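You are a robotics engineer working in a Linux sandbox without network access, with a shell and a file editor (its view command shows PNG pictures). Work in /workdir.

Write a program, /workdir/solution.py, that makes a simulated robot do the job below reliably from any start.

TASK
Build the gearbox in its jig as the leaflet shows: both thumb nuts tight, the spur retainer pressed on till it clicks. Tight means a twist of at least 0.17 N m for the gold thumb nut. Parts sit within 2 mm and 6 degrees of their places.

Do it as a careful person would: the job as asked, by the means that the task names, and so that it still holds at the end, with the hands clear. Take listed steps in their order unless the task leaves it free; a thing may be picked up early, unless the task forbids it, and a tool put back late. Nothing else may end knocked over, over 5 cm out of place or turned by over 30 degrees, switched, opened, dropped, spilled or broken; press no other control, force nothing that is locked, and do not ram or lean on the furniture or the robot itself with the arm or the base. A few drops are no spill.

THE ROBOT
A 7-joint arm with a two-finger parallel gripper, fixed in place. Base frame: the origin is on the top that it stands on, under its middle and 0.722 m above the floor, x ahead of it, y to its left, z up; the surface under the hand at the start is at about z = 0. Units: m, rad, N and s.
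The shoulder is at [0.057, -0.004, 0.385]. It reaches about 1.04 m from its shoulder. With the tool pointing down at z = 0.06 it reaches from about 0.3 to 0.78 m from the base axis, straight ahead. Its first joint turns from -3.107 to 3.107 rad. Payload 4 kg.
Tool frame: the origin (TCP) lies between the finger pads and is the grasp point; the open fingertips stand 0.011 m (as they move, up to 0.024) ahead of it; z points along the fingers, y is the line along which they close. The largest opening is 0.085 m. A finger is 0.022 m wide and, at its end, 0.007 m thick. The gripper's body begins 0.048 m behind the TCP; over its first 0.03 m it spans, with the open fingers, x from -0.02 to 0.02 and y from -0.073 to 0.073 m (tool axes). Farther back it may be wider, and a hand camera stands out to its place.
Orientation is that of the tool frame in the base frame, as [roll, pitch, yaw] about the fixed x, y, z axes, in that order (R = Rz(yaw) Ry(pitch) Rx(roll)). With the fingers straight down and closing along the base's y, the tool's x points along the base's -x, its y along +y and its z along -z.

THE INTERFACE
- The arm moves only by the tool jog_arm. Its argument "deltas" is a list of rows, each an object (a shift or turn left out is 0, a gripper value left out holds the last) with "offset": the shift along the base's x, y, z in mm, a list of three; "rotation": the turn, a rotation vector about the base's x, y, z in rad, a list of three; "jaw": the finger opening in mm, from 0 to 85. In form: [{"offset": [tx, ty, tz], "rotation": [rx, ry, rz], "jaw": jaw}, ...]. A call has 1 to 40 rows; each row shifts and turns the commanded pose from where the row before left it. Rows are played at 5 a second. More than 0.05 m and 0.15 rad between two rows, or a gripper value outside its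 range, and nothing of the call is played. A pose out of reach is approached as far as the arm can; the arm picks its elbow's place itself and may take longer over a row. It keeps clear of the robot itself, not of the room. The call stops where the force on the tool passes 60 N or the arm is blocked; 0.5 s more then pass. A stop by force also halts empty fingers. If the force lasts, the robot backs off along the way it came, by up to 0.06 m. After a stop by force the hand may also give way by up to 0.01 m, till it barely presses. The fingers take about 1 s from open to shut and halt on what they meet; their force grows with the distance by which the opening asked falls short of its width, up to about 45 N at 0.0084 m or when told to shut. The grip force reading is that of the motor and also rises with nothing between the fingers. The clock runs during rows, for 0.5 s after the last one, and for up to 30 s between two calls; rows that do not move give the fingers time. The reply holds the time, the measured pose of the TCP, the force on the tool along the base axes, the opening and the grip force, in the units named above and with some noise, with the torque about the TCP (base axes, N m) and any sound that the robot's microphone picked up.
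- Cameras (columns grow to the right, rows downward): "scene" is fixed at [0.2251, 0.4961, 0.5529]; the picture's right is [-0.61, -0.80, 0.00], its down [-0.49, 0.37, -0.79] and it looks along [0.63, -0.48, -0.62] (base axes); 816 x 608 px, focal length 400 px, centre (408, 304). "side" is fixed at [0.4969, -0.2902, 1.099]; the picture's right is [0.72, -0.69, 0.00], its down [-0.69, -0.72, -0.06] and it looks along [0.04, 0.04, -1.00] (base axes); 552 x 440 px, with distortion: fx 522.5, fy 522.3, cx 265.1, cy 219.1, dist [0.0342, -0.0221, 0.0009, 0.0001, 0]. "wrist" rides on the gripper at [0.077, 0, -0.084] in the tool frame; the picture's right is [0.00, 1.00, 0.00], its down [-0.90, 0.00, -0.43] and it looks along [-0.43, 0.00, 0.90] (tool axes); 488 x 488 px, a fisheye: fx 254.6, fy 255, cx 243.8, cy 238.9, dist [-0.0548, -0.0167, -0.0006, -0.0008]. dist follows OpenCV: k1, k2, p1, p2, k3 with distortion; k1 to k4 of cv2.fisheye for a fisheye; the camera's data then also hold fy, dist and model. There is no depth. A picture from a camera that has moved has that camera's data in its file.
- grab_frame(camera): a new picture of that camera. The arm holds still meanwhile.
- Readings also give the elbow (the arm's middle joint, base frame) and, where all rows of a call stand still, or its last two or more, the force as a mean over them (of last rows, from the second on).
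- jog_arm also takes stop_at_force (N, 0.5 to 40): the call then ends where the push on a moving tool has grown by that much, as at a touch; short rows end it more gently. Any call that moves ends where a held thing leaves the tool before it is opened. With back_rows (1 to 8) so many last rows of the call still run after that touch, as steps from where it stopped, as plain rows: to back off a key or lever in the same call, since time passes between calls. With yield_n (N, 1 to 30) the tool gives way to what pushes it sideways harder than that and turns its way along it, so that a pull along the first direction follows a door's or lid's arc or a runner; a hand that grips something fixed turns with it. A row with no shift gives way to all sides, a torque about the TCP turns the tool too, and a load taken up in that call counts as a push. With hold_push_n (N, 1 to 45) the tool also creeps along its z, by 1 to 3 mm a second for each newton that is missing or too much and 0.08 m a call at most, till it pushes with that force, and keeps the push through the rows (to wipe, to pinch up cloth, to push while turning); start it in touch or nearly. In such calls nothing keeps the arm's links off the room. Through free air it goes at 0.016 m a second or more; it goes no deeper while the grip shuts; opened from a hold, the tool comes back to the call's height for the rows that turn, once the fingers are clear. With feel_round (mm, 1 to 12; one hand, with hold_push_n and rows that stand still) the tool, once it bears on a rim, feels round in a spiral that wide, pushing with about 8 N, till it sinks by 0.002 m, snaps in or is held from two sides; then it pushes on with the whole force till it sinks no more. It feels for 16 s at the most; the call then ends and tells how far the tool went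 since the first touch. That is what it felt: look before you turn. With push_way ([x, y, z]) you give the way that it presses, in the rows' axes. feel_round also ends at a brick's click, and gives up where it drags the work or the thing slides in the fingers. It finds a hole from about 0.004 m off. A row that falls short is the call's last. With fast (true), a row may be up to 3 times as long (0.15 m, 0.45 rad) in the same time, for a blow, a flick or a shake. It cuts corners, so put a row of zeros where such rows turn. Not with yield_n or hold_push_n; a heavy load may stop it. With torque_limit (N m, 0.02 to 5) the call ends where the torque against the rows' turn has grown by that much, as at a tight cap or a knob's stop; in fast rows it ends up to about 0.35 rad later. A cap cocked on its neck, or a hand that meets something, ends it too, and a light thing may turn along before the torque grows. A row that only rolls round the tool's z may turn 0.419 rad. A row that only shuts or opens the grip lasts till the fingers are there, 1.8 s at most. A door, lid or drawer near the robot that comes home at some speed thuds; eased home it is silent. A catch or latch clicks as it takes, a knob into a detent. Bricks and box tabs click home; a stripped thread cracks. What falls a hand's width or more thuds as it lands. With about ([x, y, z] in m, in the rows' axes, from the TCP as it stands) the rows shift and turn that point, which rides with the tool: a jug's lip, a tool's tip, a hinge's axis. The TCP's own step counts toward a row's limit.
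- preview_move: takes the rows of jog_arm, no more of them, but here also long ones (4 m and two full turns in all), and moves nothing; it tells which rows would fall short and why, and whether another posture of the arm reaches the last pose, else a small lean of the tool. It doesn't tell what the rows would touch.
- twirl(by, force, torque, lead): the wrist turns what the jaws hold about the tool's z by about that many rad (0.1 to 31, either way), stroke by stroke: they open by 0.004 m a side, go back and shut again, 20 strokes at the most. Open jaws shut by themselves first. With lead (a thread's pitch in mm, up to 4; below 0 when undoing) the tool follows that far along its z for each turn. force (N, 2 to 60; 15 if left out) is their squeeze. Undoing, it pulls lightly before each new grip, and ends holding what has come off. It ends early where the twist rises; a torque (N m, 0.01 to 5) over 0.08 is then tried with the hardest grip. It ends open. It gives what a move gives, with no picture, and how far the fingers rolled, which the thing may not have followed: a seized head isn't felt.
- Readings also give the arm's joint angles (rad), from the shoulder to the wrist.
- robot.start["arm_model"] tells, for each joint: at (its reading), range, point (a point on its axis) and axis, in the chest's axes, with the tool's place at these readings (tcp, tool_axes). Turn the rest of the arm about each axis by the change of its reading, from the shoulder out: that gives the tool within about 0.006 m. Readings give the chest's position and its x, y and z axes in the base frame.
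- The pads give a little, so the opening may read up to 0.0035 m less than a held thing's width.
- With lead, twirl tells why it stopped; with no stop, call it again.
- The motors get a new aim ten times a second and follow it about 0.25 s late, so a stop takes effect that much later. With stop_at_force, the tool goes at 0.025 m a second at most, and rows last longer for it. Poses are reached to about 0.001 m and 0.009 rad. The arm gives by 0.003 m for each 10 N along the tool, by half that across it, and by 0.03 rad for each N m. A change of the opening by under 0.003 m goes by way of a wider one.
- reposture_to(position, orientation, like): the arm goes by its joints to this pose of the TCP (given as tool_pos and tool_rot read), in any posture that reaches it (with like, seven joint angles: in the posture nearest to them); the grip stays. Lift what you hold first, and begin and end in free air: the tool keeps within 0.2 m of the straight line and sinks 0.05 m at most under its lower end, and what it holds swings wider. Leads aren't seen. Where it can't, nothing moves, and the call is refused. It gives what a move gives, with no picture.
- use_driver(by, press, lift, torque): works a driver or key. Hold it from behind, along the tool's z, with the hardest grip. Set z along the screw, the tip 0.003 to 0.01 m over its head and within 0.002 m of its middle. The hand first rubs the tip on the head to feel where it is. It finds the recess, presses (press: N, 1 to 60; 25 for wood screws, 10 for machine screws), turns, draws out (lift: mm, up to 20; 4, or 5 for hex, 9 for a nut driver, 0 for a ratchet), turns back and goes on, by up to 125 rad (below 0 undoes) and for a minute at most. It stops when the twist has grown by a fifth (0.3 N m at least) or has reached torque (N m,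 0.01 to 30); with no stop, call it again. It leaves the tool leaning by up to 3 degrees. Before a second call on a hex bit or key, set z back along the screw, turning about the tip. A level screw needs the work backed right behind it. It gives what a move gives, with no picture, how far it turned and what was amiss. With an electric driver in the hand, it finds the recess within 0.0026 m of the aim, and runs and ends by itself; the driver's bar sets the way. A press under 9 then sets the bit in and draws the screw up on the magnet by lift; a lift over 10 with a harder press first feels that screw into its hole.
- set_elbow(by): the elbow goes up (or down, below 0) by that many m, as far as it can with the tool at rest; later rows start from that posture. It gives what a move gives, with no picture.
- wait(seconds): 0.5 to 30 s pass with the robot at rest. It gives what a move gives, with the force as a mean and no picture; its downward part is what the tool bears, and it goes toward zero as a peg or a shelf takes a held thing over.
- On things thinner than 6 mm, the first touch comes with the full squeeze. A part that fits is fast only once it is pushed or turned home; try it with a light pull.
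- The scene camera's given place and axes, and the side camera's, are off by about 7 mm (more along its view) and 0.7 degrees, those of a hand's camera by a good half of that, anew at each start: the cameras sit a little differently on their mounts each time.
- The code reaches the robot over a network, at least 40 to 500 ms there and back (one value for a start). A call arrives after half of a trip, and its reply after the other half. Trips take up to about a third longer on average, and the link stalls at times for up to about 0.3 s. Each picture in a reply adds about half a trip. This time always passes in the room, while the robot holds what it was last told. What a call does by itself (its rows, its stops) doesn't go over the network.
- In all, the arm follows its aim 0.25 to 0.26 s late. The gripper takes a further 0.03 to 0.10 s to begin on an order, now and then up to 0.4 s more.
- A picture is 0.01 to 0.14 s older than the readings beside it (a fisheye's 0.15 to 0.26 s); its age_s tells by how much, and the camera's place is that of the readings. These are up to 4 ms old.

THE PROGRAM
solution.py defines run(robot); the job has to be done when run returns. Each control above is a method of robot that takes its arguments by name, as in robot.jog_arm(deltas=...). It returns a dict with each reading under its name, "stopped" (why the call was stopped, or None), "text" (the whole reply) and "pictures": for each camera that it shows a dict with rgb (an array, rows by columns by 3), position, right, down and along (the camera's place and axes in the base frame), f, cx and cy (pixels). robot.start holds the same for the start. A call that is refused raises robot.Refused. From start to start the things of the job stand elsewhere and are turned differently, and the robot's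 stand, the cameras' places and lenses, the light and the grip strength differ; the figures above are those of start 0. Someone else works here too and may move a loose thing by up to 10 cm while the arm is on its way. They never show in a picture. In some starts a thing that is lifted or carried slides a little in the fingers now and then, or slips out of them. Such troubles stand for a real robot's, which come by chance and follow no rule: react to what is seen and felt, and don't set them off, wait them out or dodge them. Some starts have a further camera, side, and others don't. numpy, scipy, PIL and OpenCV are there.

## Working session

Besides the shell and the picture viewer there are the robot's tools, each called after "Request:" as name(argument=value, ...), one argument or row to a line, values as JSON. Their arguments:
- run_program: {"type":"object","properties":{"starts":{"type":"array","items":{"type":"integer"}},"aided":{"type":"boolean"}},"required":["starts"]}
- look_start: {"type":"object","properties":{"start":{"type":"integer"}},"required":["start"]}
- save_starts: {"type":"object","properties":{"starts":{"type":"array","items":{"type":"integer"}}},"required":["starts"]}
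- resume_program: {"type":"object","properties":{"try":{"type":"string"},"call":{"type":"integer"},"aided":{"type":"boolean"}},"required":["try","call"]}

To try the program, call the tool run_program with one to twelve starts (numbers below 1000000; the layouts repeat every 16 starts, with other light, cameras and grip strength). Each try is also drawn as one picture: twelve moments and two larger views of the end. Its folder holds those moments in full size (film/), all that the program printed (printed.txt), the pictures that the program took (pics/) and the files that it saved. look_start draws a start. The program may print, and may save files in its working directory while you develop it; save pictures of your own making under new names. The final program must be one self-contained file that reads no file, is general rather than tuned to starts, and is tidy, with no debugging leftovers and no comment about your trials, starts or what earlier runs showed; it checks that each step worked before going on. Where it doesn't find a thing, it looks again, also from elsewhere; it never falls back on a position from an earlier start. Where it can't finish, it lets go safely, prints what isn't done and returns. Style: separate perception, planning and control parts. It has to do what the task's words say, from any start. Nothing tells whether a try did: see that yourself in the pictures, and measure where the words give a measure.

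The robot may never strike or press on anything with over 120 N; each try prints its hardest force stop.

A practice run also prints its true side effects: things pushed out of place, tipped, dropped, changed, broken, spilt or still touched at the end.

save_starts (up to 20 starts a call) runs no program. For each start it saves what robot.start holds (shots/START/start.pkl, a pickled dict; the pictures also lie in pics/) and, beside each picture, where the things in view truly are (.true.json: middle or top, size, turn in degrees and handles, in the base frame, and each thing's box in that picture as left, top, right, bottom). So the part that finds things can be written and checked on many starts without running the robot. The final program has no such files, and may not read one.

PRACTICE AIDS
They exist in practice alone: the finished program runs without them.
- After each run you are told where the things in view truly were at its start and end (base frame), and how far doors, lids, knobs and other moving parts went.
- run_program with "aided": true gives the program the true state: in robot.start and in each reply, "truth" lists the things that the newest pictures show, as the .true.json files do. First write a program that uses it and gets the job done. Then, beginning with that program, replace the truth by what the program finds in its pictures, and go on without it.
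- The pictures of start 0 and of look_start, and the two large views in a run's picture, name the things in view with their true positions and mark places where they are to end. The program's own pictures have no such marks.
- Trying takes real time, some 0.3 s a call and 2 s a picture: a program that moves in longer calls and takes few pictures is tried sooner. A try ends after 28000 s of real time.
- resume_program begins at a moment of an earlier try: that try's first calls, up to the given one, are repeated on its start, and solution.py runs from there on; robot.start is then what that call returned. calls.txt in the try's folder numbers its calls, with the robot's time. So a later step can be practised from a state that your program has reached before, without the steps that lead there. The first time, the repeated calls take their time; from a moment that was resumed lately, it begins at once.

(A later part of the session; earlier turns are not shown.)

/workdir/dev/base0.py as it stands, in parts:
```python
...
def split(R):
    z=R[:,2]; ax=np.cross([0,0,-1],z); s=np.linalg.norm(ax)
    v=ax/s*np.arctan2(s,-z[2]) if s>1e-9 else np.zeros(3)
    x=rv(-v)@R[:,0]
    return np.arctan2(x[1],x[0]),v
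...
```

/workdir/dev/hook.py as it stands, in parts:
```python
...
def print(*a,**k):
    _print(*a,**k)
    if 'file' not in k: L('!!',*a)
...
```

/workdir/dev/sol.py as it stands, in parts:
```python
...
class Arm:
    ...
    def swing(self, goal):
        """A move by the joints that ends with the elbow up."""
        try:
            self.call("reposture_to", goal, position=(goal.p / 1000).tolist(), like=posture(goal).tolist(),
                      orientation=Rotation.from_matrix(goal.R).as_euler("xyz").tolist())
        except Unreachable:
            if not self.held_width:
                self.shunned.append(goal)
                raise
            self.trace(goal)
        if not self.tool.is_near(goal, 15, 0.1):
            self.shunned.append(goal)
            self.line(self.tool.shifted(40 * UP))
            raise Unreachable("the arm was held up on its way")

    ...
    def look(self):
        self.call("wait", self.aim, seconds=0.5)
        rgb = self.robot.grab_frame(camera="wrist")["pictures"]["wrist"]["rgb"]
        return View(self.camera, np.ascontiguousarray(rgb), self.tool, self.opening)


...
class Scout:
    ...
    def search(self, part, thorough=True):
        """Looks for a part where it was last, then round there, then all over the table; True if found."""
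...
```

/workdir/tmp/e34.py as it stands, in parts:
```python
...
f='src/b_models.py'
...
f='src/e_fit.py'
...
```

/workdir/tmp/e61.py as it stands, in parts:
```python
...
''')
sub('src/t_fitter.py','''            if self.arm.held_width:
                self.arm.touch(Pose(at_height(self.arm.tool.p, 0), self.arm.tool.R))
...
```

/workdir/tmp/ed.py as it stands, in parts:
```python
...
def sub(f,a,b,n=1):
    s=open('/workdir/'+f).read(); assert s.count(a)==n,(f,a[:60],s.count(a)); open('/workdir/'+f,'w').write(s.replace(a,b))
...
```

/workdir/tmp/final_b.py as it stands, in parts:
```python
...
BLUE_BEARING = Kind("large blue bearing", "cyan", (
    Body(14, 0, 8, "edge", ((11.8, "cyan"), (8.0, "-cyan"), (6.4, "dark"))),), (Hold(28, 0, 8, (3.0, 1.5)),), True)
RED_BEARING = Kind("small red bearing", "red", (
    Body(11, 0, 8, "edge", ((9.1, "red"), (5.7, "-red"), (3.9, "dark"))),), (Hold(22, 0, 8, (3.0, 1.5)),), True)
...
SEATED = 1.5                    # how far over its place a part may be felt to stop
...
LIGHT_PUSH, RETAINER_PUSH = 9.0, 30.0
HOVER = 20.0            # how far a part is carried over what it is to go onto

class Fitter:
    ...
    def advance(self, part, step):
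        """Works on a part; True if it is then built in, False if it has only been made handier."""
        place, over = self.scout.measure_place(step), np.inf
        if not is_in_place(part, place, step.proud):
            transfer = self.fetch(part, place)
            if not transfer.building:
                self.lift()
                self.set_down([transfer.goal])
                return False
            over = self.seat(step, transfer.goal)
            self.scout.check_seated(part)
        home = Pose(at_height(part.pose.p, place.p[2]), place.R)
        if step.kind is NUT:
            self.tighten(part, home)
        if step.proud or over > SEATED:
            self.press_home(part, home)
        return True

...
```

Request:
run_program(
  starts=[134,135,136,137,138,139,140,141,142,143,144,145],
)

```text
start 134: the program ran to its end; ended at 1497 s after 676 calls; force stops 0; side effects: none; picture: runs/031_start134/film.png
truly, at the start (base frame, m): gearbox case middle [0.332, -0.467, 0.026], turned -87.0 degrees; small red bearing middle [-0.028, -0.384, 0.004], turned 115.0 degrees; large blue bearing middle [0.276, -0.274, 0.004], turned -149.0 degrees; small red bearing middle [0.266, -0.41, 0.004], turned -175.0 degrees; large blue bearing middle [-0.002, -0.315, 0.004], turned 174.0 degrees; idler pin middle [0.177, -0.843, 0.011], turned -134.0 degrees; top shaft middle [0.262, -0.521, 0.031], turned 139.0 degrees; differential gear middle [0.417, -0.764, 0.021], turned -92.0 degrees; idler gear middle [0.243, -0.782, 0.006], turned -93.0 degrees; gearbox cover middle [0.184, -0.263, 0.016], turned 109.0 degrees; slipper plate middle [0.127, -0.777, 0.004], turned 63.0 degrees; yellow spur gear middle [-0.003, -0.515, 0.004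], turned 41.0 degrees; gold thumb nut middle [0.095, -0.517, 0.006], turned 61.0 degrees; gold thumb nut middle [0.179, -0.675, 0.006], turned 158.0 degrees; spur retainer middle [0.048, -0.403, 0.007], turned 156.0 degrees
truly, at the end (base frame, m): gearbox case middle [0.195, -0.491, 0.038], turned -91.0 degrees; small red bearing middle [0.195, -0.456, 0.052], turned 119.0 degrees; large blue bearing middle [0.194, -0.523, 0.025], turned -173.0 degrees; small red bearing middle [0.195, -0.456, 0.025], turned -120.0 degrees; large blue bearing middle [0.195, -0.523, 0.052], turned 151.0 degrees; idler pin middle [0.195, -0.484, 0.032], turned -139.0 degrees; top shaft middle [0.195, -0.456, 0.052], turned 141.0 degrees; differential gear middle [0.195, -0.523, 0.042], turned -123.0 degrees; idler gear middle [0.195, -0.483, 0.035], turned -91.0 degrees; gearbox cover middle [0.195, -0.49, 0.036], turned -91.0 degrees; slipper plate middle [0.195, -0.456, 0.06], turned 63.0 degrees; yellow spur gear middle [0.195, -0.456, 0.068], turned 44.0 degrees; gold thumb nut middle [0.194, -0.568, 0.054], turned 67.0 degrees; gold thumb nut middle [0.196, -0.414, 0.054], turned 134.0 degrees; spur retainer middle [0.195, -0.456, 0.079], turned 153.0 degrees; gearbox leaflet middle [0.492, -0.496, 0.133], turned -90.0 degrees
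small red bearing: the fingers did not get hold of it
The gearbox is built.

start 135: the program ran to its end; ended at 1534 s after 612 calls; force stops 0; side effects: none; picture: runs/031_start135/film.png
truly, at the start (base frame, m): gearbox case middle [0.493, 0.397, 0.026], turned -18.0 degrees; small red bearing middle [0.372, 0.182, 0.004], turned 116.0 degrees; large blue bearing middle [0.472, 0.216, 0.004], turned 136.0 degrees; small red bearing middle [0.152, 0.302, 0.004], turned 105.0 degrees; large blue bearing middle [0.222, 0.303, 0.004], turned -149.0 degrees; idler pin middle [0.324, 0.399, 0.011], turned -125.0 degrees; top shaft middle [0.771, 0.208, 0.031], turned 30.0 degrees; differential gear middle [0.681, 0.094, 0.021], turned 63.0 degrees; idler gear middle [0.626, 0.349, 0.006], turned -80.0 degrees; gearbox cover middle [0.249, 0.466, 0.016], turned 2.0 degrees; slipper plate middle [0.655, 0.232, 0.004], turned 33.0 degrees; yellow spur gear middle [0.784, 0.389, 0.004], turned 37.0 degrees; gold thumb nut middle [0.563, 0.152, 0.006], turned -67.0 degrees; gold thumb nut middle [0.707, 0.34, 0.006], turned 95.0 degrees; spur retainer middle [0.292, 0.124, 0.007], turned 158.0 degrees
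truly, at the end (base frame, m): gearbox case middle [0.442, 0.296, 0.038], turned 0.0 degrees; small red bearing middle [0.408, 0.296, 0.025], turned 126.0 degrees; large blue bearing middle [0.475, 0.296, 0.025], turned 153.0 degrees; small red bearing middle [0.408, 0.296, 0.052], turned 109.0 degrees; large blue bearing middle [0.474, 0.296, 0.052], turned -127.0 degrees; top shaft middle [0.408, 0.296, 0.052], turned 38.0 degrees; differential gear middle [0.474, 0.297, 0.042], turned 90.0 degrees; idler gear middle [0.434, 0.296, 0.035], turned -44.0 degrees; gearbox cover middle [0.442, 0.296, 0.036], turned 0.0 degrees; slipper plate middle [0.408, 0.296, 0.06], turned 41.0 degrees; yellow spur gear middle [0.408, 0.296, 0.068], turned 50.0 degrees; gold thumb nut middle [0.519, 0.296, 0.054], turned -73.0 degrees; gold thumb nut middle [0.365, 0.295, 0.054], turned 71.0 degrees; spur retainer middle [0.408, 0.296, 0.079], turned 161.0 degrees; gearbox leaflet middle [0.457, 0.61, 0.133], turned 0.0 degrees
The gearbox is built.

start 136: the program ran to its end; ended at 1640 s after 636 calls; force stops 0; side effects: none; picture: runs/031_start136/film.png
truly, at the start (base frame, m): gearbox case middle [0.361, 0.323, 0.026], turned 0.0 degrees; small red bearing middle [0.406, 0.045, 0.004], turned 154.0 degrees; large blue bearing middle [0.239, 0.094, 0.004], turned 164.0 degrees; small red bearing middle [0.336, -0.027, 0.004], turned -112.0 degrees; large blue bearing middle [0.272, 0.218, 0.004], turned -109.0 degrees; top shaft middle [0.753, 0.124, 0.031], turned 57.0 degrees; differential gear middle [0.675, 0.033, 0.021], turned -62.0 degrees; idler gear middle [0.463, 0.058, 0.006], turned -72.0 degrees; gearbox cover middle [0.159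, 0.318, 0.016], turned 151.0 degrees; slipper plate middle [0.773, 0.407, 0.004], turned 6.0 degrees; yellow spur gear middle [0.691, 0.2, 0.004], turned -38.0 degrees; gold thumb nut middle [0.503, 0.296, 0.006], turned -171.0 degrees; gold thumb nut middle [0.624, 0.225, 0.006], turned 72.0 degrees; spur retainer middle [0.398, 0.097, 0.007], turned -73.0 degrees; gearbox leaflet middle [0.478, 0.483, 0.133], turned -2.0 degrees
truly, at the end (base frame, m): gearbox case middle [0.441, 0.195, 0.038], turned -1.0 degrees; small red bearing middle [0.407, 0.195, 0.025], turned -167.0 degrees; large blue bearing middle [0.473, 0.194, 0.052], turned 161.0 degrees; small red bearing middle [0.407, 0.195, 0.052], turned -107.0 degrees; large blue bearing middle [0.473, 0.194, 0.025], turned -92.0 degrees; top shaft middle [0.407, 0.195, 0.052], turned 54.0 degrees; differential gear middle [0.473, 0.194, 0.042], turned -91.0 degrees; idler gear middle [0.433, 0.195, 0.035], turned -153.0 degrees; gearbox cover middle [0.441, 0.194, 0.036], turned -1.0 degrees; slipper plate middle [0.407, 0.195, 0.06], turned 6.0 degrees; yellow spur gear middle [0.407, 0.195, 0.068], turned 3.0 degrees; gold thumb nut middle [0.518, 0.193, 0.054], turned 156.0 degrees; gold thumb nut middle [0.364, 0.196, 0.054], turned 50.0 degrees; spur retainer middle [0.407, 0.195, 0.079], turned -81.0 degrees; gearbox leaflet middle [0.478, 0.483, 0.133], turned -2.0 degrees
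large blue bearing: it slipped out of the fingers
The gearbox is built.

start 137: the program ran to its end; ended at 1722 s after 704 calls; force stops 0; side effects: none; picture: runs/031_start137/film.png
truly, at the start (base frame, m): gearbox case middle [0.419, 0.238, 0.026], turned 112.0 degrees; small red bearing middle [0.357, 0.465, 0.004], turned -78.0 degrees; large blue bearing middle [0.163, 0.197, 0.004], turned 128.0 degrees; small red bearing middle [0.138, 0.417, 0.004], turned 151.0 degrees; large blue bearing middle [0.18, 0.324, 0.004], turned 105.0 degrees; idler pin middle [0.221, 0.181, 0.011], turned 67.0 degrees; top shaft middle [0.329, -0.019, 0.008], turned 93.0 degrees; differential gear middle [0.299, 0.087, 0.021], turned -3.0 degrees; idler gear middle [0.133, 0.13, 0.006], turned 138.0 degrees; gearbox cover middle [0.381, 0.561, 0.016], turned -27.0 degrees; slipper plate middle [0.225, 0.061, 0.004], turned 40.0 degrees; yellow spur gear middle [0.251, -0.065, 0.004], turned 16.0 degrees; gold thumb nut middle [0.354, 0.085, 0.006], turned -124.0 degrees; gold thumb nut middle [0.176, -0.028, 0.006], turned -144.0 degrees; spur retainer middle [0.192, 0.379, 0.007], turned -108.0 degrees; gearbox leaflet middle [0.609, 0.259, 0.133], turned -88.0 degrees
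truly, at the end (base frame, m): gearbox case middle [0.296, 0.258, 0.038], turned -90.0 degrees; small red bearing middle [0.296, 0.293, 0.025], turned -119.0 degrees; large blue bearing middle [0.296, 0.226, 0.052], turned 127.0 degrees; small red bearing middle [0.296, 0.292, 0.052], turned 167.0 degrees; large blue bearing middle [0.296, 0.226, 0.025], turned 79.0 degrees; top shaft middle [0.296, 0.293, 0.052], turned 108.0 degrees; differential gear middle [0.296, 0.226, 0.042], turned -28.0 degrees; idler gear middle [0.295, 0.265, 0.035], turned -175.0 degrees; gearbox cover middle [0.296, 0.259, 0.036], turned -90.0 degrees; slipper plate middle [0.296, 0.292, 0.06], turned 49.0 degrees; yellow spur gear middle [0.296, 0.293, 0.068], turned -4.0 degrees; gold thumb nut middle [0.296, 0.181, 0.054], turned 177.0 degrees; gold thumb nut middle [0.295, 0.335, 0.054], turned -148.0 degrees; spur retainer middle [0.296, 0.293, 0.079], turned -108.0 degrees; gearbox leaflet middle [0.609, 0.259, 0.133], turned -88.0 degrees
The gearbox is built.

start 138: the program ran to its end; ended at 1804 s after 712 calls; force stops 0; side effects: none; picture: runs/031_start138/film.png
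truly, at the start (base frame, m): gearbox case middle [0.524, -0.088, 0.026], turned -134.0 degrees; small red bearing middle [0.469, 0.168, 0.004], turned 175.0 degrees; large blue bearing middle [0.586, 0.088, 0.004], turned -158.0 degrees; small red bearing middle [0.282, 0.113, 0.004], turned -178.0 degrees; large blue bearing middle [0.583, 0.244, 0.004], turned -121.0 degrees; top shaft middle [0.259, -0.365, 0.031], turned 48.0 degrees; differential gear middle [0.211, -0.189, 0.021], turned -41.0 degrees; idler gear middle [0.258, -0.017, 0.006], turned 56.0 degrees; gearbox cover middle [0.451, 0.308, 0.016], turned 51.0 degrees; slipper plate middle [0.415, 0.145, 0.004], turned -123.0 degrees; yellow spur gear middle [0.179, -0.255, 0.004], turned -135.0 degrees; gold thumb nut middle [0.273, -0.12, 0.006], turned -148.0 degrees; gold thumb nut middle [0.472, -0.219, 0.006], turned 39.0 degrees; spur retainer middle [0.482, 0.099, 0.007], turned -145.0 degrees; new rotor middle [0.764, 0.248, 0.057], turned -135.0 degrees; end bell middle [0.802, 0.4, 0.09], turned -135.0 degrees
truly, at the end (base frame, m): gearbox case middle [0.392, -0.026, 0.038], turned -135.0 degrees; small red bearing middle [0.416, -0.002, 0.052], turned -160.0 degrees; large blue bearing middle [0.369, -0.049, 0.025], turned -180.0 degrees; small red bearing middle [0.416, -0.002, 0.025], turned -158.0 degrees; large blue bearing middle [0.369, -0.049, 0.054], turned -123.0 degrees; top shaft middle [0.417, -0.002, 0.052], turned 50.0 degrees; differential gear middle [0.369, -0.049, 0.042], turned -93.0 degrees; idler gear middle [0.397, -0.021, 0.035], turned 107.0 degrees; gearbox cover middle [0.392, -0.026, 0.036], turned -135.0 degrees; slipper plate middle [0.416, -0.002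, 0.06], turned -146.0 degrees; yellow spur gear middle [0.416, -0.002, 0.068], turned -139.0 degrees; gold thumb nut middle [0.446, 0.029, 0.054], turned -179.0 degrees; gold thumb nut middle [0.338, -0.081, 0.054], turned 1.0 degrees; spur retainer middle [0.416, -0.002, 0.079], turned -148.0 degrees; gearbox leaflet middle [0.617, -0.256, 0.133], turned -134.0 degrees
The gearbox is built.

start 139: the program ran to its end; ended at 1521 s after 694 calls; force stops 0; side effects: none; picture: runs/031_start139/film.png
truly, at the start (base frame, m): gearbox case middle [0.686, -0.074, 0.026], turned 144.0 degrees; small red bearing middle [0.42, -0.257, 0.004], turned -83.0 degrees; large blue bearing middle [0.48, -0.049, 0.004], turned -93.0 degrees; small red bearing middle [0.396, -0.187, 0.004], turned 162.0 degrees; large blue bearing middle [0.572, -0.278, 0.004], turned 88.0 degrees; idler pin middle [0.859, -0.386, 0.011], turned 108.0 degrees; top shaft middle [0.534, -0.316, 0.031], turned -5.0 degrees; differential gear middle [0.719, -0.308, 0.021], turned 49.0 degrees; idler gear middle [0.893, -0.411, 0.006], turned -47.0 degrees; gearbox cover middle [0.537, 0.077, 0.016], turned -61.0 degrees; slipper plate middle [0.822, -0.461, 0.004], turned 163.0 degrees; yellow spur gear middle [0.794, -0.327, 0.004], turned 124.0 degrees; gold thumb nut middle [0.567, -0.384, 0.006], turned -35.0 degrees; gold thumb nut middle [0.747, -0.437, 0.006], turned 48.0 degrees; spur retainer middle [0.423, -0.029, 0.007], turned -105.0 degrees; gearbox leaflet middle [0.845, 0.023, 0.133], turned -46.0 degrees
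truly, at the end (base frame, m): gearbox case middle [0.627, -0.209, 0.038], turned -45.0 degrees; small red bearing middle [0.603, -0.185, 0.025], turned -106.0 degrees; large blue bearing middle [0.65, -0.232, 0.052], turned -95.0 degrees; small red bearing middle [0.603, -0.185, 0.052], turned 165.0 degrees; large blue bearing middle [0.651, -0.232, 0.025], turned 85.0 degrees; idler pin middle [0.622, -0.204, 0.032], turned 106.0 degrees; top shaft middle [0.603, -0.185, 0.052], turned 2.0 degrees; differential gear middle [0.65, -0.232, 0.042], turned 55.0 degrees; idler gear middle [0.622, -0.204, 0.035], turned -48.0 degrees; gearbox cover middle [0.627, -0.209, 0.036], turned -45.0 degrees; slipper plate middle [0.603, -0.185, 0.06], turned 168.0 degrees; yellow spur gear middle [0.603, -0.185, 0.068], turned 120.0 degrees; gold thumb nut middle [0.682, -0.263, 0.054], turned -77.0 degrees; gold thumb nut middle [0.572, -0.155, 0.054], turned 36.0 degrees; spur retainer middle [0.603, -0.185, 0.079], turned -98.0 degrees; gearbox leaflet middle [0.845, 0.023, 0.133], turned -46.0 degrees
The gearbox is built.

start 140: the program ran to its end; ended at 1416 s after 659 calls; force stops 0; side effects: none; picture: runs/031_start140/film.png
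truly, at the start (base frame, m): gearbox case middle [0.324, -0.536, 0.026], turned 66.0 degrees; small red bearing middle [0.215, -0.338, 0.004], turned -32.0 degrees; large blue bearing middle [0.368, -0.304, 0.004], turned 29.0 degrees; small red bearing middle [0.293, -0.296, 0.004], turned 62.0 degrees; large blue bearing middle [0.136, -0.352, 0.004], turned -79.0 degrees; idler pin middle [0.142, -0.488, 0.011], turned 77.0 degrees; top shaft middle [0.273, -0.349, 0.031], turned -147.0 degrees; differential gear middle [0.031, -0.759, 0.021], turned -160.0 degrees; idler gear middle [0.256, -0.824, 0.006], turned -141.0 degrees; gearbox cover middle [-0.001, -0.41, 0.016], turned -79.0 degrees; slipper plate middle [0.107, -0.759, 0.004], turned -107.0 degrees; yellow spur gear middle [0.042, -0.609, 0.004], turned 39.0 degrees; gold thumb nut middle [0.131, -0.816, 0.006], turned 47.0 degrees; gold thumb nut middle [0.075, -0.463, 0.006], turned -18.0 degrees; spur retainer middle [0.234, -0.269, 0.007], turned 18.0 degrees; gearbox leaflet middle [0.511, -0.49, 0.133], turned -88.0 degrees
truly, at the end (base frame, m): gearbox case middle [0.195, -0.541, 0.038], turned -90.0 degrees; small red bearing middle [0.195, -0.507, 0.025], turned 7.0 degrees; large blue bearing middle [0.196, -0.574, 0.052], turned 28.0 degrees; small red bearing middle [0.196, -0.507, 0.052], turned 62.0 degrees; large blue bearing middle [0.195, -0.574, 0.025], turned -47.0 degrees; top shaft middle [0.195, -0.507, 0.052], turned -144.0 degrees; differential gear middle [0.195, -0.574, 0.042], turned -164.0 degrees; idler gear middle [0.195, -0.534, 0.035], turned -149.0 degrees; gearbox cover middle [0.195, -0.541, 0.036], turned -90.0 degrees; slipper plate middle [0.196,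 -0.507, 0.06], turned -110.0 degrees; yellow spur gear middle [0.196, -0.507, 0.068], turned 49.0 degrees; gold thumb nut middle [0.195, -0.464, 0.054], turned 44.0 degrees; gold thumb nut middle [0.194, -0.618, 0.054], turned -89.0 degrees; spur retainer middle [0.195, -0.507, 0.079], turned 20.0 degrees; gearbox leaflet middle [0.511, -0.49, 0.133], turned -88.0 degrees
yellow spur gear: the yellow spur gear is not where it was seen
The gearbox is built.

start 141: the program ran to its end; ended at 1443 s after 642 calls; force stops 0; side effects: none; picture: runs/031_start141/film.png
truly, at the start (base frame, m): gearbox case middle [0.422, 0.292, 0.026], turned -77.0 degrees; small red bearing middle [0.172, 0.315, 0.004], turned 55.0 degrees; large blue bearing middle [0.37, 0.493, 0.004], turned -168.0 degrees; small red bearing middle [0.186, 0.544, 0.004], turned -40.0 degrees; large blue bearing middle [0.22, 0.333, 0.004], turned 84.0 degrees; idler pin middle [0.305, 0.102, 0.011], turned -14.0 degrees; top shaft middle [0.197, 0.22, 0.031], turned 76.0 degrees; differential gear middle [0.211, 0.046, 0.021], turned 62.0 degrees; idler gear middle [0.254, -0.052, 0.006], turned -16.0 degrees; gearbox cover middle [0.446, 0.489, 0.016], turned 88.0 degrees; slipper plate middle [0.1, 0.295, 0.004], turned 72.0 degrees; yellow spur gear middle [0.328, 0.025, 0.004], turned 170.0 degrees; gold thumb nut middle [0.4, -0.075, 0.006], turned -32.0 degrees; gold thumb nut middle [0.197, -0.076, 0.006], turned -40.0 degrees; spur retainer middle [0.388, 0.618, 0.007], turned 112.0 degrees; gearbox leaflet middle [0.603, 0.261, 0.133], turned -89.0 degrees
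truly, at the end (base frame, m): gearbox case middle [0.295, 0.259, 0.038], turned -90.0 degrees; small red bearing middle [0.295, 0.293, 0.025], turned 88.0 degrees; large blue bearing middle [0.295, 0.226, 0.052], turned -150.0 degrees; small red bearing middle [0.295, 0.293, 0.052], turned -44.0 degrees; large blue bearing middle [0.295, 0.226, 0.025], turned 119.0 degrees; top shaft middle [0.295, 0.293, 0.052], turned 79.0 degrees; differential gear middle [0.295, 0.226, 0.042], turned 30.0 degrees; idler gear middle [0.295, 0.266, 0.035], turned 69.0 degrees; gearbox cover middle [0.295, 0.259, 0.036], turned -90.0 degrees; slipper plate middle [0.295, 0.293, 0.06], turned 96.0 degrees; yellow spur gear middle [0.295, 0.293, 0.068], turned -174.0 degrees; gold thumb nut middle [0.296, 0.336, 0.054], turned -58.0 degrees; gold thumb nut middle [0.295, 0.182, 0.054], turned -86.0 degrees; spur retainer middle [0.295, 0.293, 0.079], turned 112.0 degrees; gearbox leaflet middle [0.603, 0.261, 0.133], turned -89.0 degrees
The gearbox is built.

start 142: the program ran to its end; ended at 1354 s after 615 calls; force stops 0; side effects: none; picture: runs/031_start142/film.png
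truly, at the start (base frame, m): gearbox case middle [0.684, -0.064, 0.026], turned -44.0 degrees; small red bearing middle [0.365, -0.296, 0.004], turned 61.0 degrees; large blue bearing middle [0.717, -0.275, 0.004], turned -126.0 degrees; small red bearing middle [0.403, 0.015, 0.004], turned 129.0 degrees; large blue bearing middle [0.409, -0.083, 0.004], turned 87.0 degrees; idler pin middle [0.453, -0.298, 0.011], turned 4.0 degrees; top shaft middle [0.545, -0.495, 0.031], turned 116.0 degrees; differential gear middle [0.788, -0.324, 0.021], turned 17.0 degrees; idler gear middle [0.68, -0.333, 0.006], turned 109.0 degrees; gearbox cover middle [0.51, 0.078, 0.016], turned -178.0 degrees; slipper plate middle [0.824, -0.448, 0.004], turned -128.0 degrees; yellow spur gear middle [0.697, -0.436, 0.004], turned -134.0 degrees; gold thumb nut middle [0.49, -0.269, 0.006], turned 112.0 degrees; gold thumb nut middle [0.463, -0.222, 0.006], turned 79.0 degrees; spur retainer middle [0.28, -0.168, 0.007], turned 145.0 degrees; motor leaflet middle [0.392, 0.462, 0.133], turned -45.0 degrees
truly, at the end (base frame, m): gearbox case middle [0.591, -0.174, 0.038], turned -45.0 degrees; small red bearing middle [0.567, -0.15, 0.025], turned 43.0 degrees; large blue bearing middle [0.614, -0.198, 0.025], turned -135.0 degrees; small red bearing middle [0.567, -0.15, 0.052], turned 118.0 degrees; large blue bearing middle [0.615, -0.198, 0.052], turned 56.0 degrees; top shaft middle [0.567, -0.15, 0.052], turned 116.0 degrees; differential gear middle [0.614, -0.198, 0.042], turned 41.0 degrees; idler gear middle [0.586, -0.169, 0.035], turned 158.0 degrees; gearbox cover middle [0.591, -0.174, 0.036], turned -45.0 degrees; slipper plate middle [0.567, -0.15, 0.06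], turned -124.0 degrees; yellow spur gear middle [0.567, -0.15, 0.068], turned -136.0 degrees; gold thumb nut middle [0.536, -0.119, 0.054], turned 106.0 degrees; gold thumb nut middle [0.645, -0.228, 0.054], turned 25.0 degrees; spur retainer middle [0.567, -0.15, 0.079], turned 147.0 degrees; gearbox leaflet middle [0.791, 0.081, 0.133], turned -44.0 degrees
The gearbox is built.

start 143: the program ran to its end; ended at 1797 s after 843 calls; force stops 0; side effects: none; picture: runs/031_start143/film.png
truly, at the start (base frame, m): gearbox case middle [0.587, -0.019, 0.026], turned -49.0 degrees; small red bearing middle [0.529, -0.288, 0.004], turned 146.0 degrees; large blue bearing middle [0.303, -0.021, 0.004], turned -91.0 degrees; small red bearing middle [0.731, -0.061, 0.004], turned 88.0 degrees; large blue bearing middle [0.379, 0.01, 0.004], turned 52.0 degrees; idler pin middle [0.429, -0.184, 0.011], turned 178.0 degrees; top shaft middle [0.413, -0.272, 0.031], turned -133.0 degrees; differential gear middle [0.67, -0.218, 0.021], turned 155.0 degrees; idler gear middle [0.785, -0.341, 0.006], turned -115.0 degrees; gearbox cover middle [0.238, -0.171, 0.016], turned 105.0 degrees; slipper plate middle [0.456, -0.001, 0.004], turned 38.0 degrees; yellow spur gear middle [0.476, -0.243, 0.004], turned 19.0 degrees; gold thumb nut middle [0.717, -0.444, 0.006], turned -144.0 degrees; gold thumb nut middle [0.644, -0.382, 0.006], turned -34.0 degrees; spur retainer middle [0.377, -0.092, 0.007], turned 135.0 degrees; gearbox leaflet middle [0.84, 0.026, 0.133], turned -46.0 degrees
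truly, at the end (base frame, m): gearbox case middle [0.555, -0.139, 0.038], turned -45.0 degrees; small red bearing middle [0.532, -0.114, 0.025], turned 133.0 degrees; large blue bearing middle [0.579, -0.162, 0.052], turned -91.0 degrees; small red bearing middle [0.532, -0.114, 0.052], turned 91.0 degrees; large blue bearing middle [0.579, -0.163, 0.025], turned 45.0 degrees; idler pin middle [0.55, -0.134, 0.032], turned 178.0 degrees; top shaft middle [0.532, -0.114, 0.052], turned -128.0 degrees; differential gear middle [0.579, -0.163, 0.042], turned 157.0 degrees; idler gear middle [0.55, -0.134, 0.035], turned -125.0 degrees; gearbox cover middle [0.556, -0.139, 0.036], turned -45.0 degrees; slipper plate middle [0.532, -0.114, 0.06], turned 34.0 degrees; yellow spur gear middle [0.532, -0.114, 0.068], turned 14.0 degrees; gold thumb nut middle [0.501, -0.084, 0.054], turned 101.0 degrees; gold thumb nut middle [0.609, -0.194, 0.054], turned -142.0 degrees; spur retainer middle [0.532, -0.114, 0.079], turned 138.0 degrees; gearbox leaflet middle [0.84, 0.026, 0.133], turned -46.0 degrees
gold thumb nut: it slipped out of the fingers
gold thumb nut: it slipped out of the fingers
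gold thumb nut: it is upside down
The gearbox is built.

start 144: the program ran to its end; ended at 1563 s after 635 calls; force stops 0; side effects: none; picture: runs/031_start144/film.png
truly, at the start (base frame, m): gearbox case middle [0.661, -0.125, 0.026], turned -28.0 degrees; small red bearing middle [0.529, -0.005, 0.004], turned -92.0 degrees; large blue bearing middle [0.34, -0.088, 0.004], turned 179.0 degrees; small red bearing middle [0.347, -0.026, 0.004], turned -150.0 degrees; large blue bearing middle [0.495, -0.24, 0.004], turned 83.0 degrees; idler pin middle [0.583, -0.036, 0.011], turned -126.0 degrees; top shaft middle [0.72, -0.465, 0.031], turned -32.0 degrees; differential gear middle [0.716, -0.358, 0.021], turned -55.0 degrees; idler gear middle [0.617, -0.43, 0.006], turned 4.0 degrees; gearbox cover middle [0.447, 0.082, 0.016], turned -50.0 degrees; slipper plate middle [0.591, -0.317, 0.004], turned -59.0 degrees; yellow spur gear middle [0.749, -0.269, 0.004], turned 108.0 degrees; gold thumb nut middle [0.553, -0.442, 0.006], turned -175.0 degrees; gold thumb nut middle [0.991, -0.21, 0.006], turned 83.0 degrees; spur retainer middle [0.423, -0.093, 0.007], turned -64.0 degrees; new rotor middle [0.318, 0.198, 0.057], turned -45.0 degrees
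truly, at the end (base frame, m): gearbox case middle [0.591, -0.174, 0.038], turned -46.0 degrees; small red bearing middle [0.567, -0.15, 0.025], turned -98.0 degrees; large blue bearing middle [0.614, -0.198, 0.052], turned 177.0 degrees; small red bearing middle [0.567, -0.15, 0.052], turned -152.0 degrees; large blue bearing middle [0.614, -0.198, 0.025], turned 82.0 degrees; idler pin middle [0.586, -0.169, 0.032], turned -131.0 degrees; top shaft middle [0.567, -0.15, 0.052], turned -33.0 degrees; differential gear middle [0.614, -0.198, 0.042], turned -87.0 degrees; idler gear middle [0.586, -0.169, 0.035], turned -47.0 degrees; gearbox cover middle [0.591, -0.175, 0.036], turned -46.0 degrees; slipper plate middle [0.567, -0.15, 0.06], turned -55.0 degrees; yellow spur gear middle [0.567, -0.15, 0.068], turned 113.0 degrees; gold thumb nut middle [0.644, -0.23, 0.054], turned 147.0 degrees; gold thumb nut middle [0.537, -0.119, 0.054], turned 33.0 degrees; spur retainer middle [0.567, -0.15, 0.079], turned -66.0 degrees; gearbox leaflet middle [0.802, 0.038, 0.133], turned -39.0 degrees
The gearbox is built.

start 145: the program ran to its end; ended at 1280 s after 596 calls; force stops 0; side effects: none; picture: runs/031_start145/film.png
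truly, at the start (base frame, m): gearbox case middle [0.142, 0.614, 0.026], turned 45.0 degrees; small red bearing middle [0.221, 0.328, 0.004], turned 161.0 degrees; large blue bearing middle [0.171, 0.287, 0.004], turned -69.0 degrees; small red bearing middle [0.05, 0.271, 0.004], turned 104.0 degrees; large blue bearing middle [0.039, 0.393, 0.004], turned 73.0 degrees; idler pin middle [0.141, 0.494, 0.011], turned 146.0 degrees; top shaft middle [0.136, 0.393, 0.031], turned 98.0 degrees; differential gear middle [0.386, 0.666, 0.021], turned -54.0 degrees; idler gear middle [0.25, 0.398, 0.006], turned 52.0 degrees; gearbox cover middle [0.268, 0.242, 0.016], turned -121.0 degrees; slipper plate middle [0.421, 0.542, 0.004], turned 136.0 degrees; yellow spur gear middle [0.417, 0.74, 0.004], turned -41.0 degrees; gold thumb nut middle [0.481, 0.472, 0.006], turned -71.0 degrees; gold thumb nut middle [0.31, 0.655, 0.006], turned -98.0 degrees; spur retainer middle [-0.017, 0.254, 0.007], turned -76.0 degrees
truly, at the end (base frame, m): gearbox case middle [0.245, 0.521, 0.038], turned 45.0 degrees; small red bearing middle [0.222, 0.497, 0.025], turned 134.0 degrees; large blue bearing middle [0.269, 0.544, 0.052], turned -66.0 degrees; small red bearing middle [0.222, 0.497, 0.052], turned 104.0 degrees; large blue bearing middle [0.269, 0.544, 0.025], turned 68.0 degrees; top shaft middle [0.222, 0.497, 0.052], turned 100.0 degrees; differential gear middle [0.27, 0.544, 0.042], turned -89.0 degrees; idler gear middle [0.241, 0.516, 0.035], turned -3.0 degrees; gearbox cover middle [0.246, 0.521, 0.036], turned 45.0 degrees; slipper plate middle [0.222, 0.497, 0.06], turned 143.0 degrees; yellow spur gear middle [0.222, 0.497, 0.068], turned -32.0 degrees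; gold thumb nut middle [0.191, 0.466, 0.054], turned -81.0 degrees; gold thumb nut middle [0.3, 0.575, 0.054], turned -126.0 degrees; spur retainer middle [0.222, 0.497, 0.079], turned -102.0 degrees; gearbox leaflet middle [0.054, 0.765, 0.133], turned 48.0 degrees
The gearbox is built.
```

```bash
cd /workdir; ls runs/031_start138/pics/*wrist.png | tail -24 | xargs -n1 basename | tr '\n' ' '; ls runs/031_start138/film; awk '{print $1,$2,$4}' runs/031_start138/calls.txt | tail -215 | tr '\n' ';' | sed 's/reposture_to/R/g; s/jog_arm/j/g; s/grab_frame/PIC/g'; python3 - <<'E'
import cv2,numpy as np,glob
F=sorted(glob.glob('runs/031_start138/pics/*wrist.png'))[-18:]
im=[cv2.putText(cv2.resize(cv2.imread(f)[60:360,94:394],None,fx=1,fy=1),f[-13:-10],(5,20),0,.7,(0,0,255),2) for f in F]
cv2.imwrite('tmp/v.png',np.vstack([np.hstack(im[i:i+6]) for i in (0,6,12)]))
E
```

```text
520_wrist.png 524_wrist.png 528_wrist.png 552_wrist.png 555_wrist.png 586_wrist.png 589_wrist.png 593_wrist.png 620_wrist.png 623_wrist.png 627_wrist.png 651_wrist.png 654_wrist.png 666_wrist.png 669_wrist.png 673_wrist.png 696_wrist.png 699_wrist.png 704_wrist.png 726_wrist.png 729_wrist.png 733_wrist.png 756_wrist.png 759_wrist.png 00_0s.png
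01_46s.png
02_88s.png
03_179s.png
04_259s.png
05_374s.png
06_517s.png
07_714s.png
08_1100s.png
09_1354s.png
10_1580s.png
11_1804s.png
498 1203.1 j;499 1204.8 j;500 1206.2 j;501 1207.8 j;502 1209.1 wait;503 1209.4 PIC;504 1211.4 R;505 1212.8 wait;506 1213.0 PIC;507 1215.6 j;508 1217.0 R;509 1219.6 j;510 1220.8 j;511 1222.0 j;512 1282.2 twirl;513 1283.4 j;514 1354.2 twirl;515 1355.4 j;516 1356.6 j;517 1357.8 j;518 1359.0 j;519 1360.2 j;520 1425.6 twirl;521 1426.8 j;522 1428.0 j;523 1466.0 twirl;524 1467.2 j;525 1468.8 j;526 1470.5 j;527 1472.5 j;528 1473.7 j;529 1474.9 j;530 1478.2 j;531 1480.9 j;532 1482.6 j;533 1483.9 wait;534 1484.2 PIC;535 1487.1 R;536 1488.4 wait;537 1488.7 PIC;538 1491.9 j;539 1495.4 R;540 1496.7 wait;541 1497.0 PIC;542 1499.8 j;543 1501.0 j;544 1502.2 j;545 1503.4 j;546 1504.6 j;547 1506.2 j;548 1507.8 j;549 1511.3 R;550 1513.4 R;551 1514.8 j;552 1516.2 j;553 1517.4 j;554 1518.6 j;555 1519.8 j;556 1521.0 j;557 1522.2 j;558 1523.4 j;559 1524.6 j;560 1528.7 j;561 1546.1 j;562 1547.1 j;563 1548.5 j;564 1549.9 j;565 1551.5 j;566 1552.8 wait;567 1553.1 PIC;568 1554.9 R;569 1556.3 wait;570 1556.6 PIC;571 1559.9 j;572 1562.2 R;573 1563.6 wait;574 1563.9 PIC;575 1566.7 j;576 1568.1 j;577 1569.3 j;578 1570.5 j;579 1571.7 j;580 1572.9 j;581 1574.1 j;582 1575.7 j;583 1577.3 j;584 1580.3 R;585 1581.7 j;586 1583.1 j;587 1584.3 j;588 1585.5 j;589 1586.7 j;590 1594.3 j;591 1609.8 j;592 1610.9 j;593 1612.8 j;594 1614.2 j;595 1615.8 j;596 1617.0 wait;597 1617.3 PIC;598 1619.8 R;599 1621.1 wait;600 1621.3 PIC;601 1624.0 j;602 1625.7 R;603 1627.9 j;604 1629.3 j;605 1630.7 j;606 1631.9 j;607 1633.1 j;608 1636.2 j;609 1639.0 j;610 1640.6 j;611 1641.9 wait;612 1642.2 PIC;613 1644.1 R;614 1645.4 wait;615 1645.6 PIC;616 1648.9 j;617 1650.7 R;618 1652.0 wait;619 1652.3 PIC;620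 1655.6 j;621 1656.8 j;622 1658.0 j;623 1659.2 j;624 1660.4 j;625 1662.5 j;626 1664.2 j;627 1665.7 R;628 1667.6 R;629 1669.0 j;630 1670.2 j;631 1671.5 j;632 1672.7 j;633 1674.0 j;634 1675.2 j;635 1676.4 j;636 1677.6 j;637 1684.2 j;638 1685.6 j;639 1687.3 j;640 1688.7 wait;641 1689.0 PIC;642 1690.9 R;643 1692.2 wait;644 1692.5 PIC;645 1695.4 j;646 1700.1 R;647 1701.3 R;648 1702.6 wait;649 1702.9 PIC;650 1706.1 j;651 1707.3 j;652 1708.5 j;653 1709.7 j;654 1710.9 j;655 1712.1 j;656 1713.7 j;657 1715.3 j;658 1720.0 R;659 1721.3 j;660 1722.5 j;661 1723.7 j;662 1724.9 j;663 1726.1 j;664 1727.3 j;665 1728.5 j;666 1729.7 j;667 1735.0 j;668 1736.4 j;669 1738.0 j;670 1739.3 wait;671 1739.6 PIC;672 1741.2 R;673 1742.5 wait;674 1742.8 PIC;675 1745.8 j;676 1747.7 R;677 1749.0 wait;678 1749.3 PIC;679 1752.5 j;680 1753.9 j;681 1755.1 j;682 1756.3 j;683 1757.5 j;684 1758.8 j;685 1760.0 j;686 1761.6 j;687 1763.2 j;688 1764.5 R;689 1766.2 R;690 1767.6 j;691 1768.8 j;692 1769.9 j;693 1771.2 j;694 1772.3 j;695 1773.6 j;696 1777.4 j;697 1778.8 j;698 1780.5 j;699 1781.8 wait;700 1782.1 PIC;701 1783.7 R;702 1785.1 wait;703 1785.4 PIC;704 1787.8 j;705 1789.6 R;706 1791.8 j;707 1793.2 j;708 1794.5 j;709 1797.6 j;710 1800.4 j;711 1802.0 j;712 1803.6 j;
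```

View /workdir/tmp/v.png

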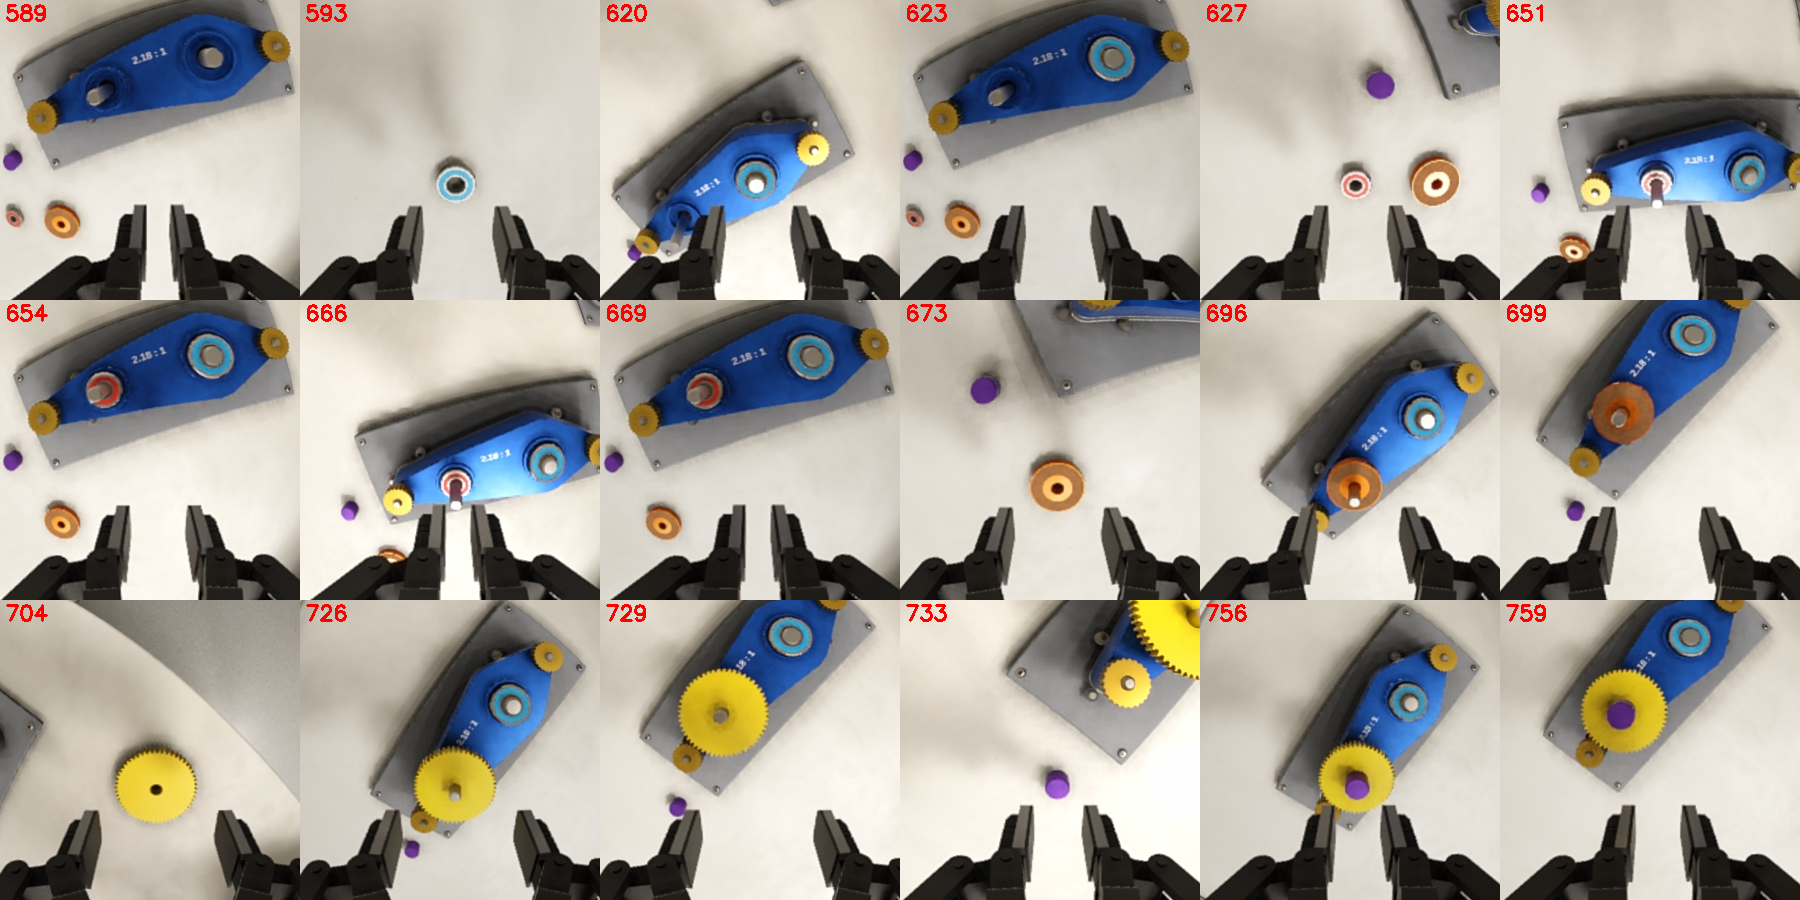

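```bash
cd /workdir; python3 - <<'E'
import re,glob,collections,numpy as np
S=collections.defaultdict(list); N=collections.Counter(); FE=collections.defaultdict(list)
for f in sorted(glob.glob('runs/0*_start*/log.txt')):
    if not f.split('/')[1][:3] in('017','018','023','025','028','030'): continue
    step=None; L=[l for l in open(f) if 'through' not in l and '>>' not in l and 'SLID' not in l]
    for i,l in enumerate(L):
        if '=====' in l: step=' '.join(l.split()[2:-4]); N[step]+=1
        if "press 9.0 {'feel_round': 3}" in l and 'touch' in L[i+1]:
            FE[step].append(round(float(re.search(r'touch \[(.*?)\]',L[i+1])[1].split()[2])-3,1))
        if 'press 9.0 {}' in l:
            t=float(re.search(r'touch \[(.*?)\]',L[i-1])[1].split()[2])-4
            z=float(re.search(r'\{\} \[(.*?)\]',l)[1].split()[2])
            S[step].append((round(t,1),z,'18' if 'press 18' in L[i+1] else ''))
for k in N: print(k,N[k],'\n  after feel',FE[k],'\n  press',S[k] if 'nut' not in k else (len(S[k]),np.percentile([x[0] for x in S[k]],[0,10,50,90,100]),np.percentile([x[1] for x in S[k]],[0,10,50,90,100])))
E
grep -h "right height\|no room for the hand" runs/0{17,18,23,25,28,29,30,31}*/printed.txt | sort | uniq -c
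```

```text
0 gearbox case 69 
  after feel [-0.4, -0.4, -1.0, 0.3, 1.3, -0.3, 0.1, -1.0, -0.1, -0.7, 0.5, -0.5, -0.9, -0.8, -0.2, 0.6] 
  press [(0.0, 52.9, '')]
1 large blue bearing 69 
  after feel [1.0, 3.0, 1.1, 1.8, 1.5, 1.0, 0.9, 1.6, 1.0, 2.3, 1.3, 1.9, 1.4, 2.0, 2.2, 1.5, 1.2, 1.9] 
  press [(3.3, 55.8, '18'), (-0.1, 52.9, ''), (-0.1, 52.9, ''), (-0.2, 52.8, ''), (-0.1, 52.9, ''), (-0.3, 52.7, ''), (-0.3, 52.7, ''), (-0.4, 52.6, ''), (0.0, 52.8, '')]
2 small red bearing 69 
  after feel [0.2, 1.2, 1.3, 2.4, 0.8, 0.9, 0.4, 0.2, 1.1, 1.9, 1.2, 1.0, 0.8, 1.1, 1.1, 0.8, 1.7, 1.1, 0.9, 1.5, 0.7, 1.2, 1.4] 
  press [(-0.2, 52.8, ''), (-0.4, 52.6, ''), (-0.1, 52.9, ''), (-0.2, 52.8, '')]
3 idler pin 68 
  after feel [-2.8, -1.0, -3.0, 0.2, -0.3, -2.8, -1.9, -0.2, -0.6, -1.3, 0.0] 
  press []
4 idler gear 64 
  after feel [0.5, 0.4] 
  press []
5 differential gear 64 
  after feel [-0.5, -0.2, -0.1, -0.1] 
  press []
6 top shaft 64 
  after feel [-1.9, -0.4, 2.4, 2.4] 
  press [(0.1, 106.9, ''), (0.3, 106.8, '')]
7 gearbox cover 55 
  after feel [-0.3, -0.3, -1.2, -0.7, -0.6, 0.2, -0.4, -2.5, -0.6, 21.5, -2.3, -0.5, -0.8, -0.6, -1.5, -1.5, -1.0, 31.0, 23.3, 23.2, 23.3, 22.4, 23.7, 23.3, 38.6, 25.6, 25.0, 38.7, 31.3, 32.0, 22.6, 22.7, 32.4, 31.8, 35.6, 27.8, 28.0, 29.2, 21.6, 21.5, 24.2, 23.8, 23.4, 23.2, 22.7, 32.0, 24.8, 24.6, 23.3, 23.4, 23.1, 23.1, 24.0, 24.0, -0.2, -0.7, -0.7, -2.6, 32.5, 31.8, -2.3, -2.9, 0.0, 0.4, 0.1, 0.6, 0.1, -1.6, -0.8, -0.2, -1.2, -0.3] 
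  press [(-0.1, 75.9, '')]
8 gold thumb nut 51 
  after feel [5.7, 2.5, 5.0, 5.6, 6.0, 2.0, 7.2, 5.5, 3.5, 5.3, 3.6, 5.4, 5.9, 6.1, 5.8, 5.7, 5.9, 5.3, 5.9, 5.1] 
  press (51, array([-0.4, -0.3, -0.1,  0. ,  0.1]), array([83.8, 84. , 84.2, 84.3, 84.4]))
9 gold thumb nut 51 
  after feel [6.8, 5.1, 3.8, 4.5, 5.6, 6.0, 6.1, 5.6, 5.1, 4.6, 4.5, 6.0, 5.5] 
  press (51, array([-0.4, -0.3, -0.1,  0. ,  0.4]), array([83.9, 84. , 84.2, 84.3, 84.5]))
10 large blue bearing 51 
  after feel [1.4, 1.3, 0.9, 0.6, 0.4, 1.0, 0.9, 2.1, 0.7, 1.2, 1.7, 1.6, 1.3, 1.1, 1.8, 1.6, 0.7, 1.8, 0.8, 1.0, 1.7, 1.1, 0.9, 1.5, 0.8] 
  press [(-0.2, 80.0, ''), (1.9, 79.9, ''), (0.1, 80.2, ''), (-0.3, 80.1, ''), (-0.1, 80.0, ''), (-0.1, 80.0, ''), (-0.1, 80.1, ''), (-0.3, 79.9, '')]
11 small red bearing 51 
  after feel [1.5, 0.4, 0.9, 0.3, 2.0, 1.1, 1.2, 1.4, 1.4, 0.0, 1.4, 1.8, 0.6, 3.6, 1.5, 1.2, 1.8, 0.2, 1.1, 1.2, 1.3, 0.6, 0.9, 0.4, 1.1] 
  press [(-0.1, 79.9, ''), (-0.1, 80.0, ''), (-0.3, 79.9, ''), (-0.2, 79.9, '')]
12 slipper plate 51 
  after feel [] 
  press []
13 yellow spur gear 51 
  after feel [0.1, -0.6] 
  press []
14 spur retainer 51 
  after feel [9.7] 
  press []
```

```bash
cd /workdir; grep -H "come out\|look as it should" runs/0{17,23,25,28,29,30,31}*/printed.txt | sort | uniq -c; grep -h -B1 -A1 "press 18" runs/0{17,18,23,25,28,30}*/log.txt | grep -v ">>" | cut -c1-160
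cat > tmp/e62.py <<'E'
from ed import *
sub('src/t_fitter.py','''        if step.proud or over > SEATED:
''','''        if step.proud or over > SEATED or step.kind in SNUG:
''')
sub('src/t_fitter.py','''HOVER = 20.0 ''','''SNUG = (BLUE_BEARING, RED_BEARING)      # these can hang in their pockets when let go
HOVER = 20.0 ''')
E
cd tmp && python3 e62.py && cd .. && dev/build.sh; diff tmp/final_b.py solution.py; (timeout 100 python dev/mock.py 0.0 3 0 2 5 9 2>&1 | cut -c1-260 | tail -6) & (timeout 100 python dev/mock.py 0.0 3 11 13 14 7 2>&1 | cut -c1-260 | tail -6); wait
```

```text
      5 runs/023_start93/printed.txt:gearbox cover: the gearbox does not look as it should
     11 runs/023_start94/printed.txt:gearbox cover: the gearbox does not look as it should
     12 runs/025_start105/printed.txt:gearbox cover: the gearbox does not look as it should
 344.7   press 18.0 {'feel_round': 2} [472.5 195.3  52.7] F [ 0.1 -0.1  8.4] open 0.0
 346.3 ===== 2 small red bearing call 164 cpu 83
1955a1956
> SNUG = (BLUE_BEARING, RED_BEARING)      # these can hang in their pockets when let go
2022c2023
<         if step.proud or over > SEATED:
---
>         if step.proud or over > SEATED or step.kind in SNUG:
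7 7s 205 calls !! large blue bearing: it does not stand at its right height | !! large blue bearing: it does not stand at its right height | !! large blue bearing: it does not stand at its right height | !! large blue bearing: it does not stand at its right he
11 7s 205 calls !! large blue bearing: it does not stand at its right height | !! large blue bearing: it does not stand at its right height | !! large blue bearing: it does not stand at its right height | !! large blue bearing: it does not stand at its right h
13 6s 207 calls !! large blue bearing: it does not stand at its right height | !! large blue bearing: it does not stand at its right height | !! large blue bearing: it does not stand at its right height | !! large blue bearing: it does not stand at its right h
14 5s 207 calls !! large blue bearing: it does not stand at its right height | !! large blue bearing: it does not stand at its right height | !! large blue bearing: it does not stand at its right height | !! large blue bearing: it does not stand at its right h
0 8s 205 calls !! large blue bearing: it does not stand at its right height | !! large blue bearing: it does not stand at its right height | !! large blue bearing: it does not stand at its right height | !! large blue bearing: it does not stand at its right he
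2 7s 206 calls !! large blue bearing: it does not stand at its right height | !! large blue bearing: it does not stand at its right height | !! large blue bearing: it does not stand at its right height | !! large blue bearing: it does not stand at its right he
5 5s 207 calls !! large blue bearing: it does not stand at its right height | !! large blue bearing: it does not stand at its right height | !! large blue bearing: it does not stand at its right height | !! large blue bearing: it does not stand at its right he
9 5s 207 calls !! large blue bearing: it does not stand at its right height | !! large blue bearing: it does not stand at its right height | !! large blue bearing: it does not stand at its right height | !! large blue bearing: it does not stand at its right he
```

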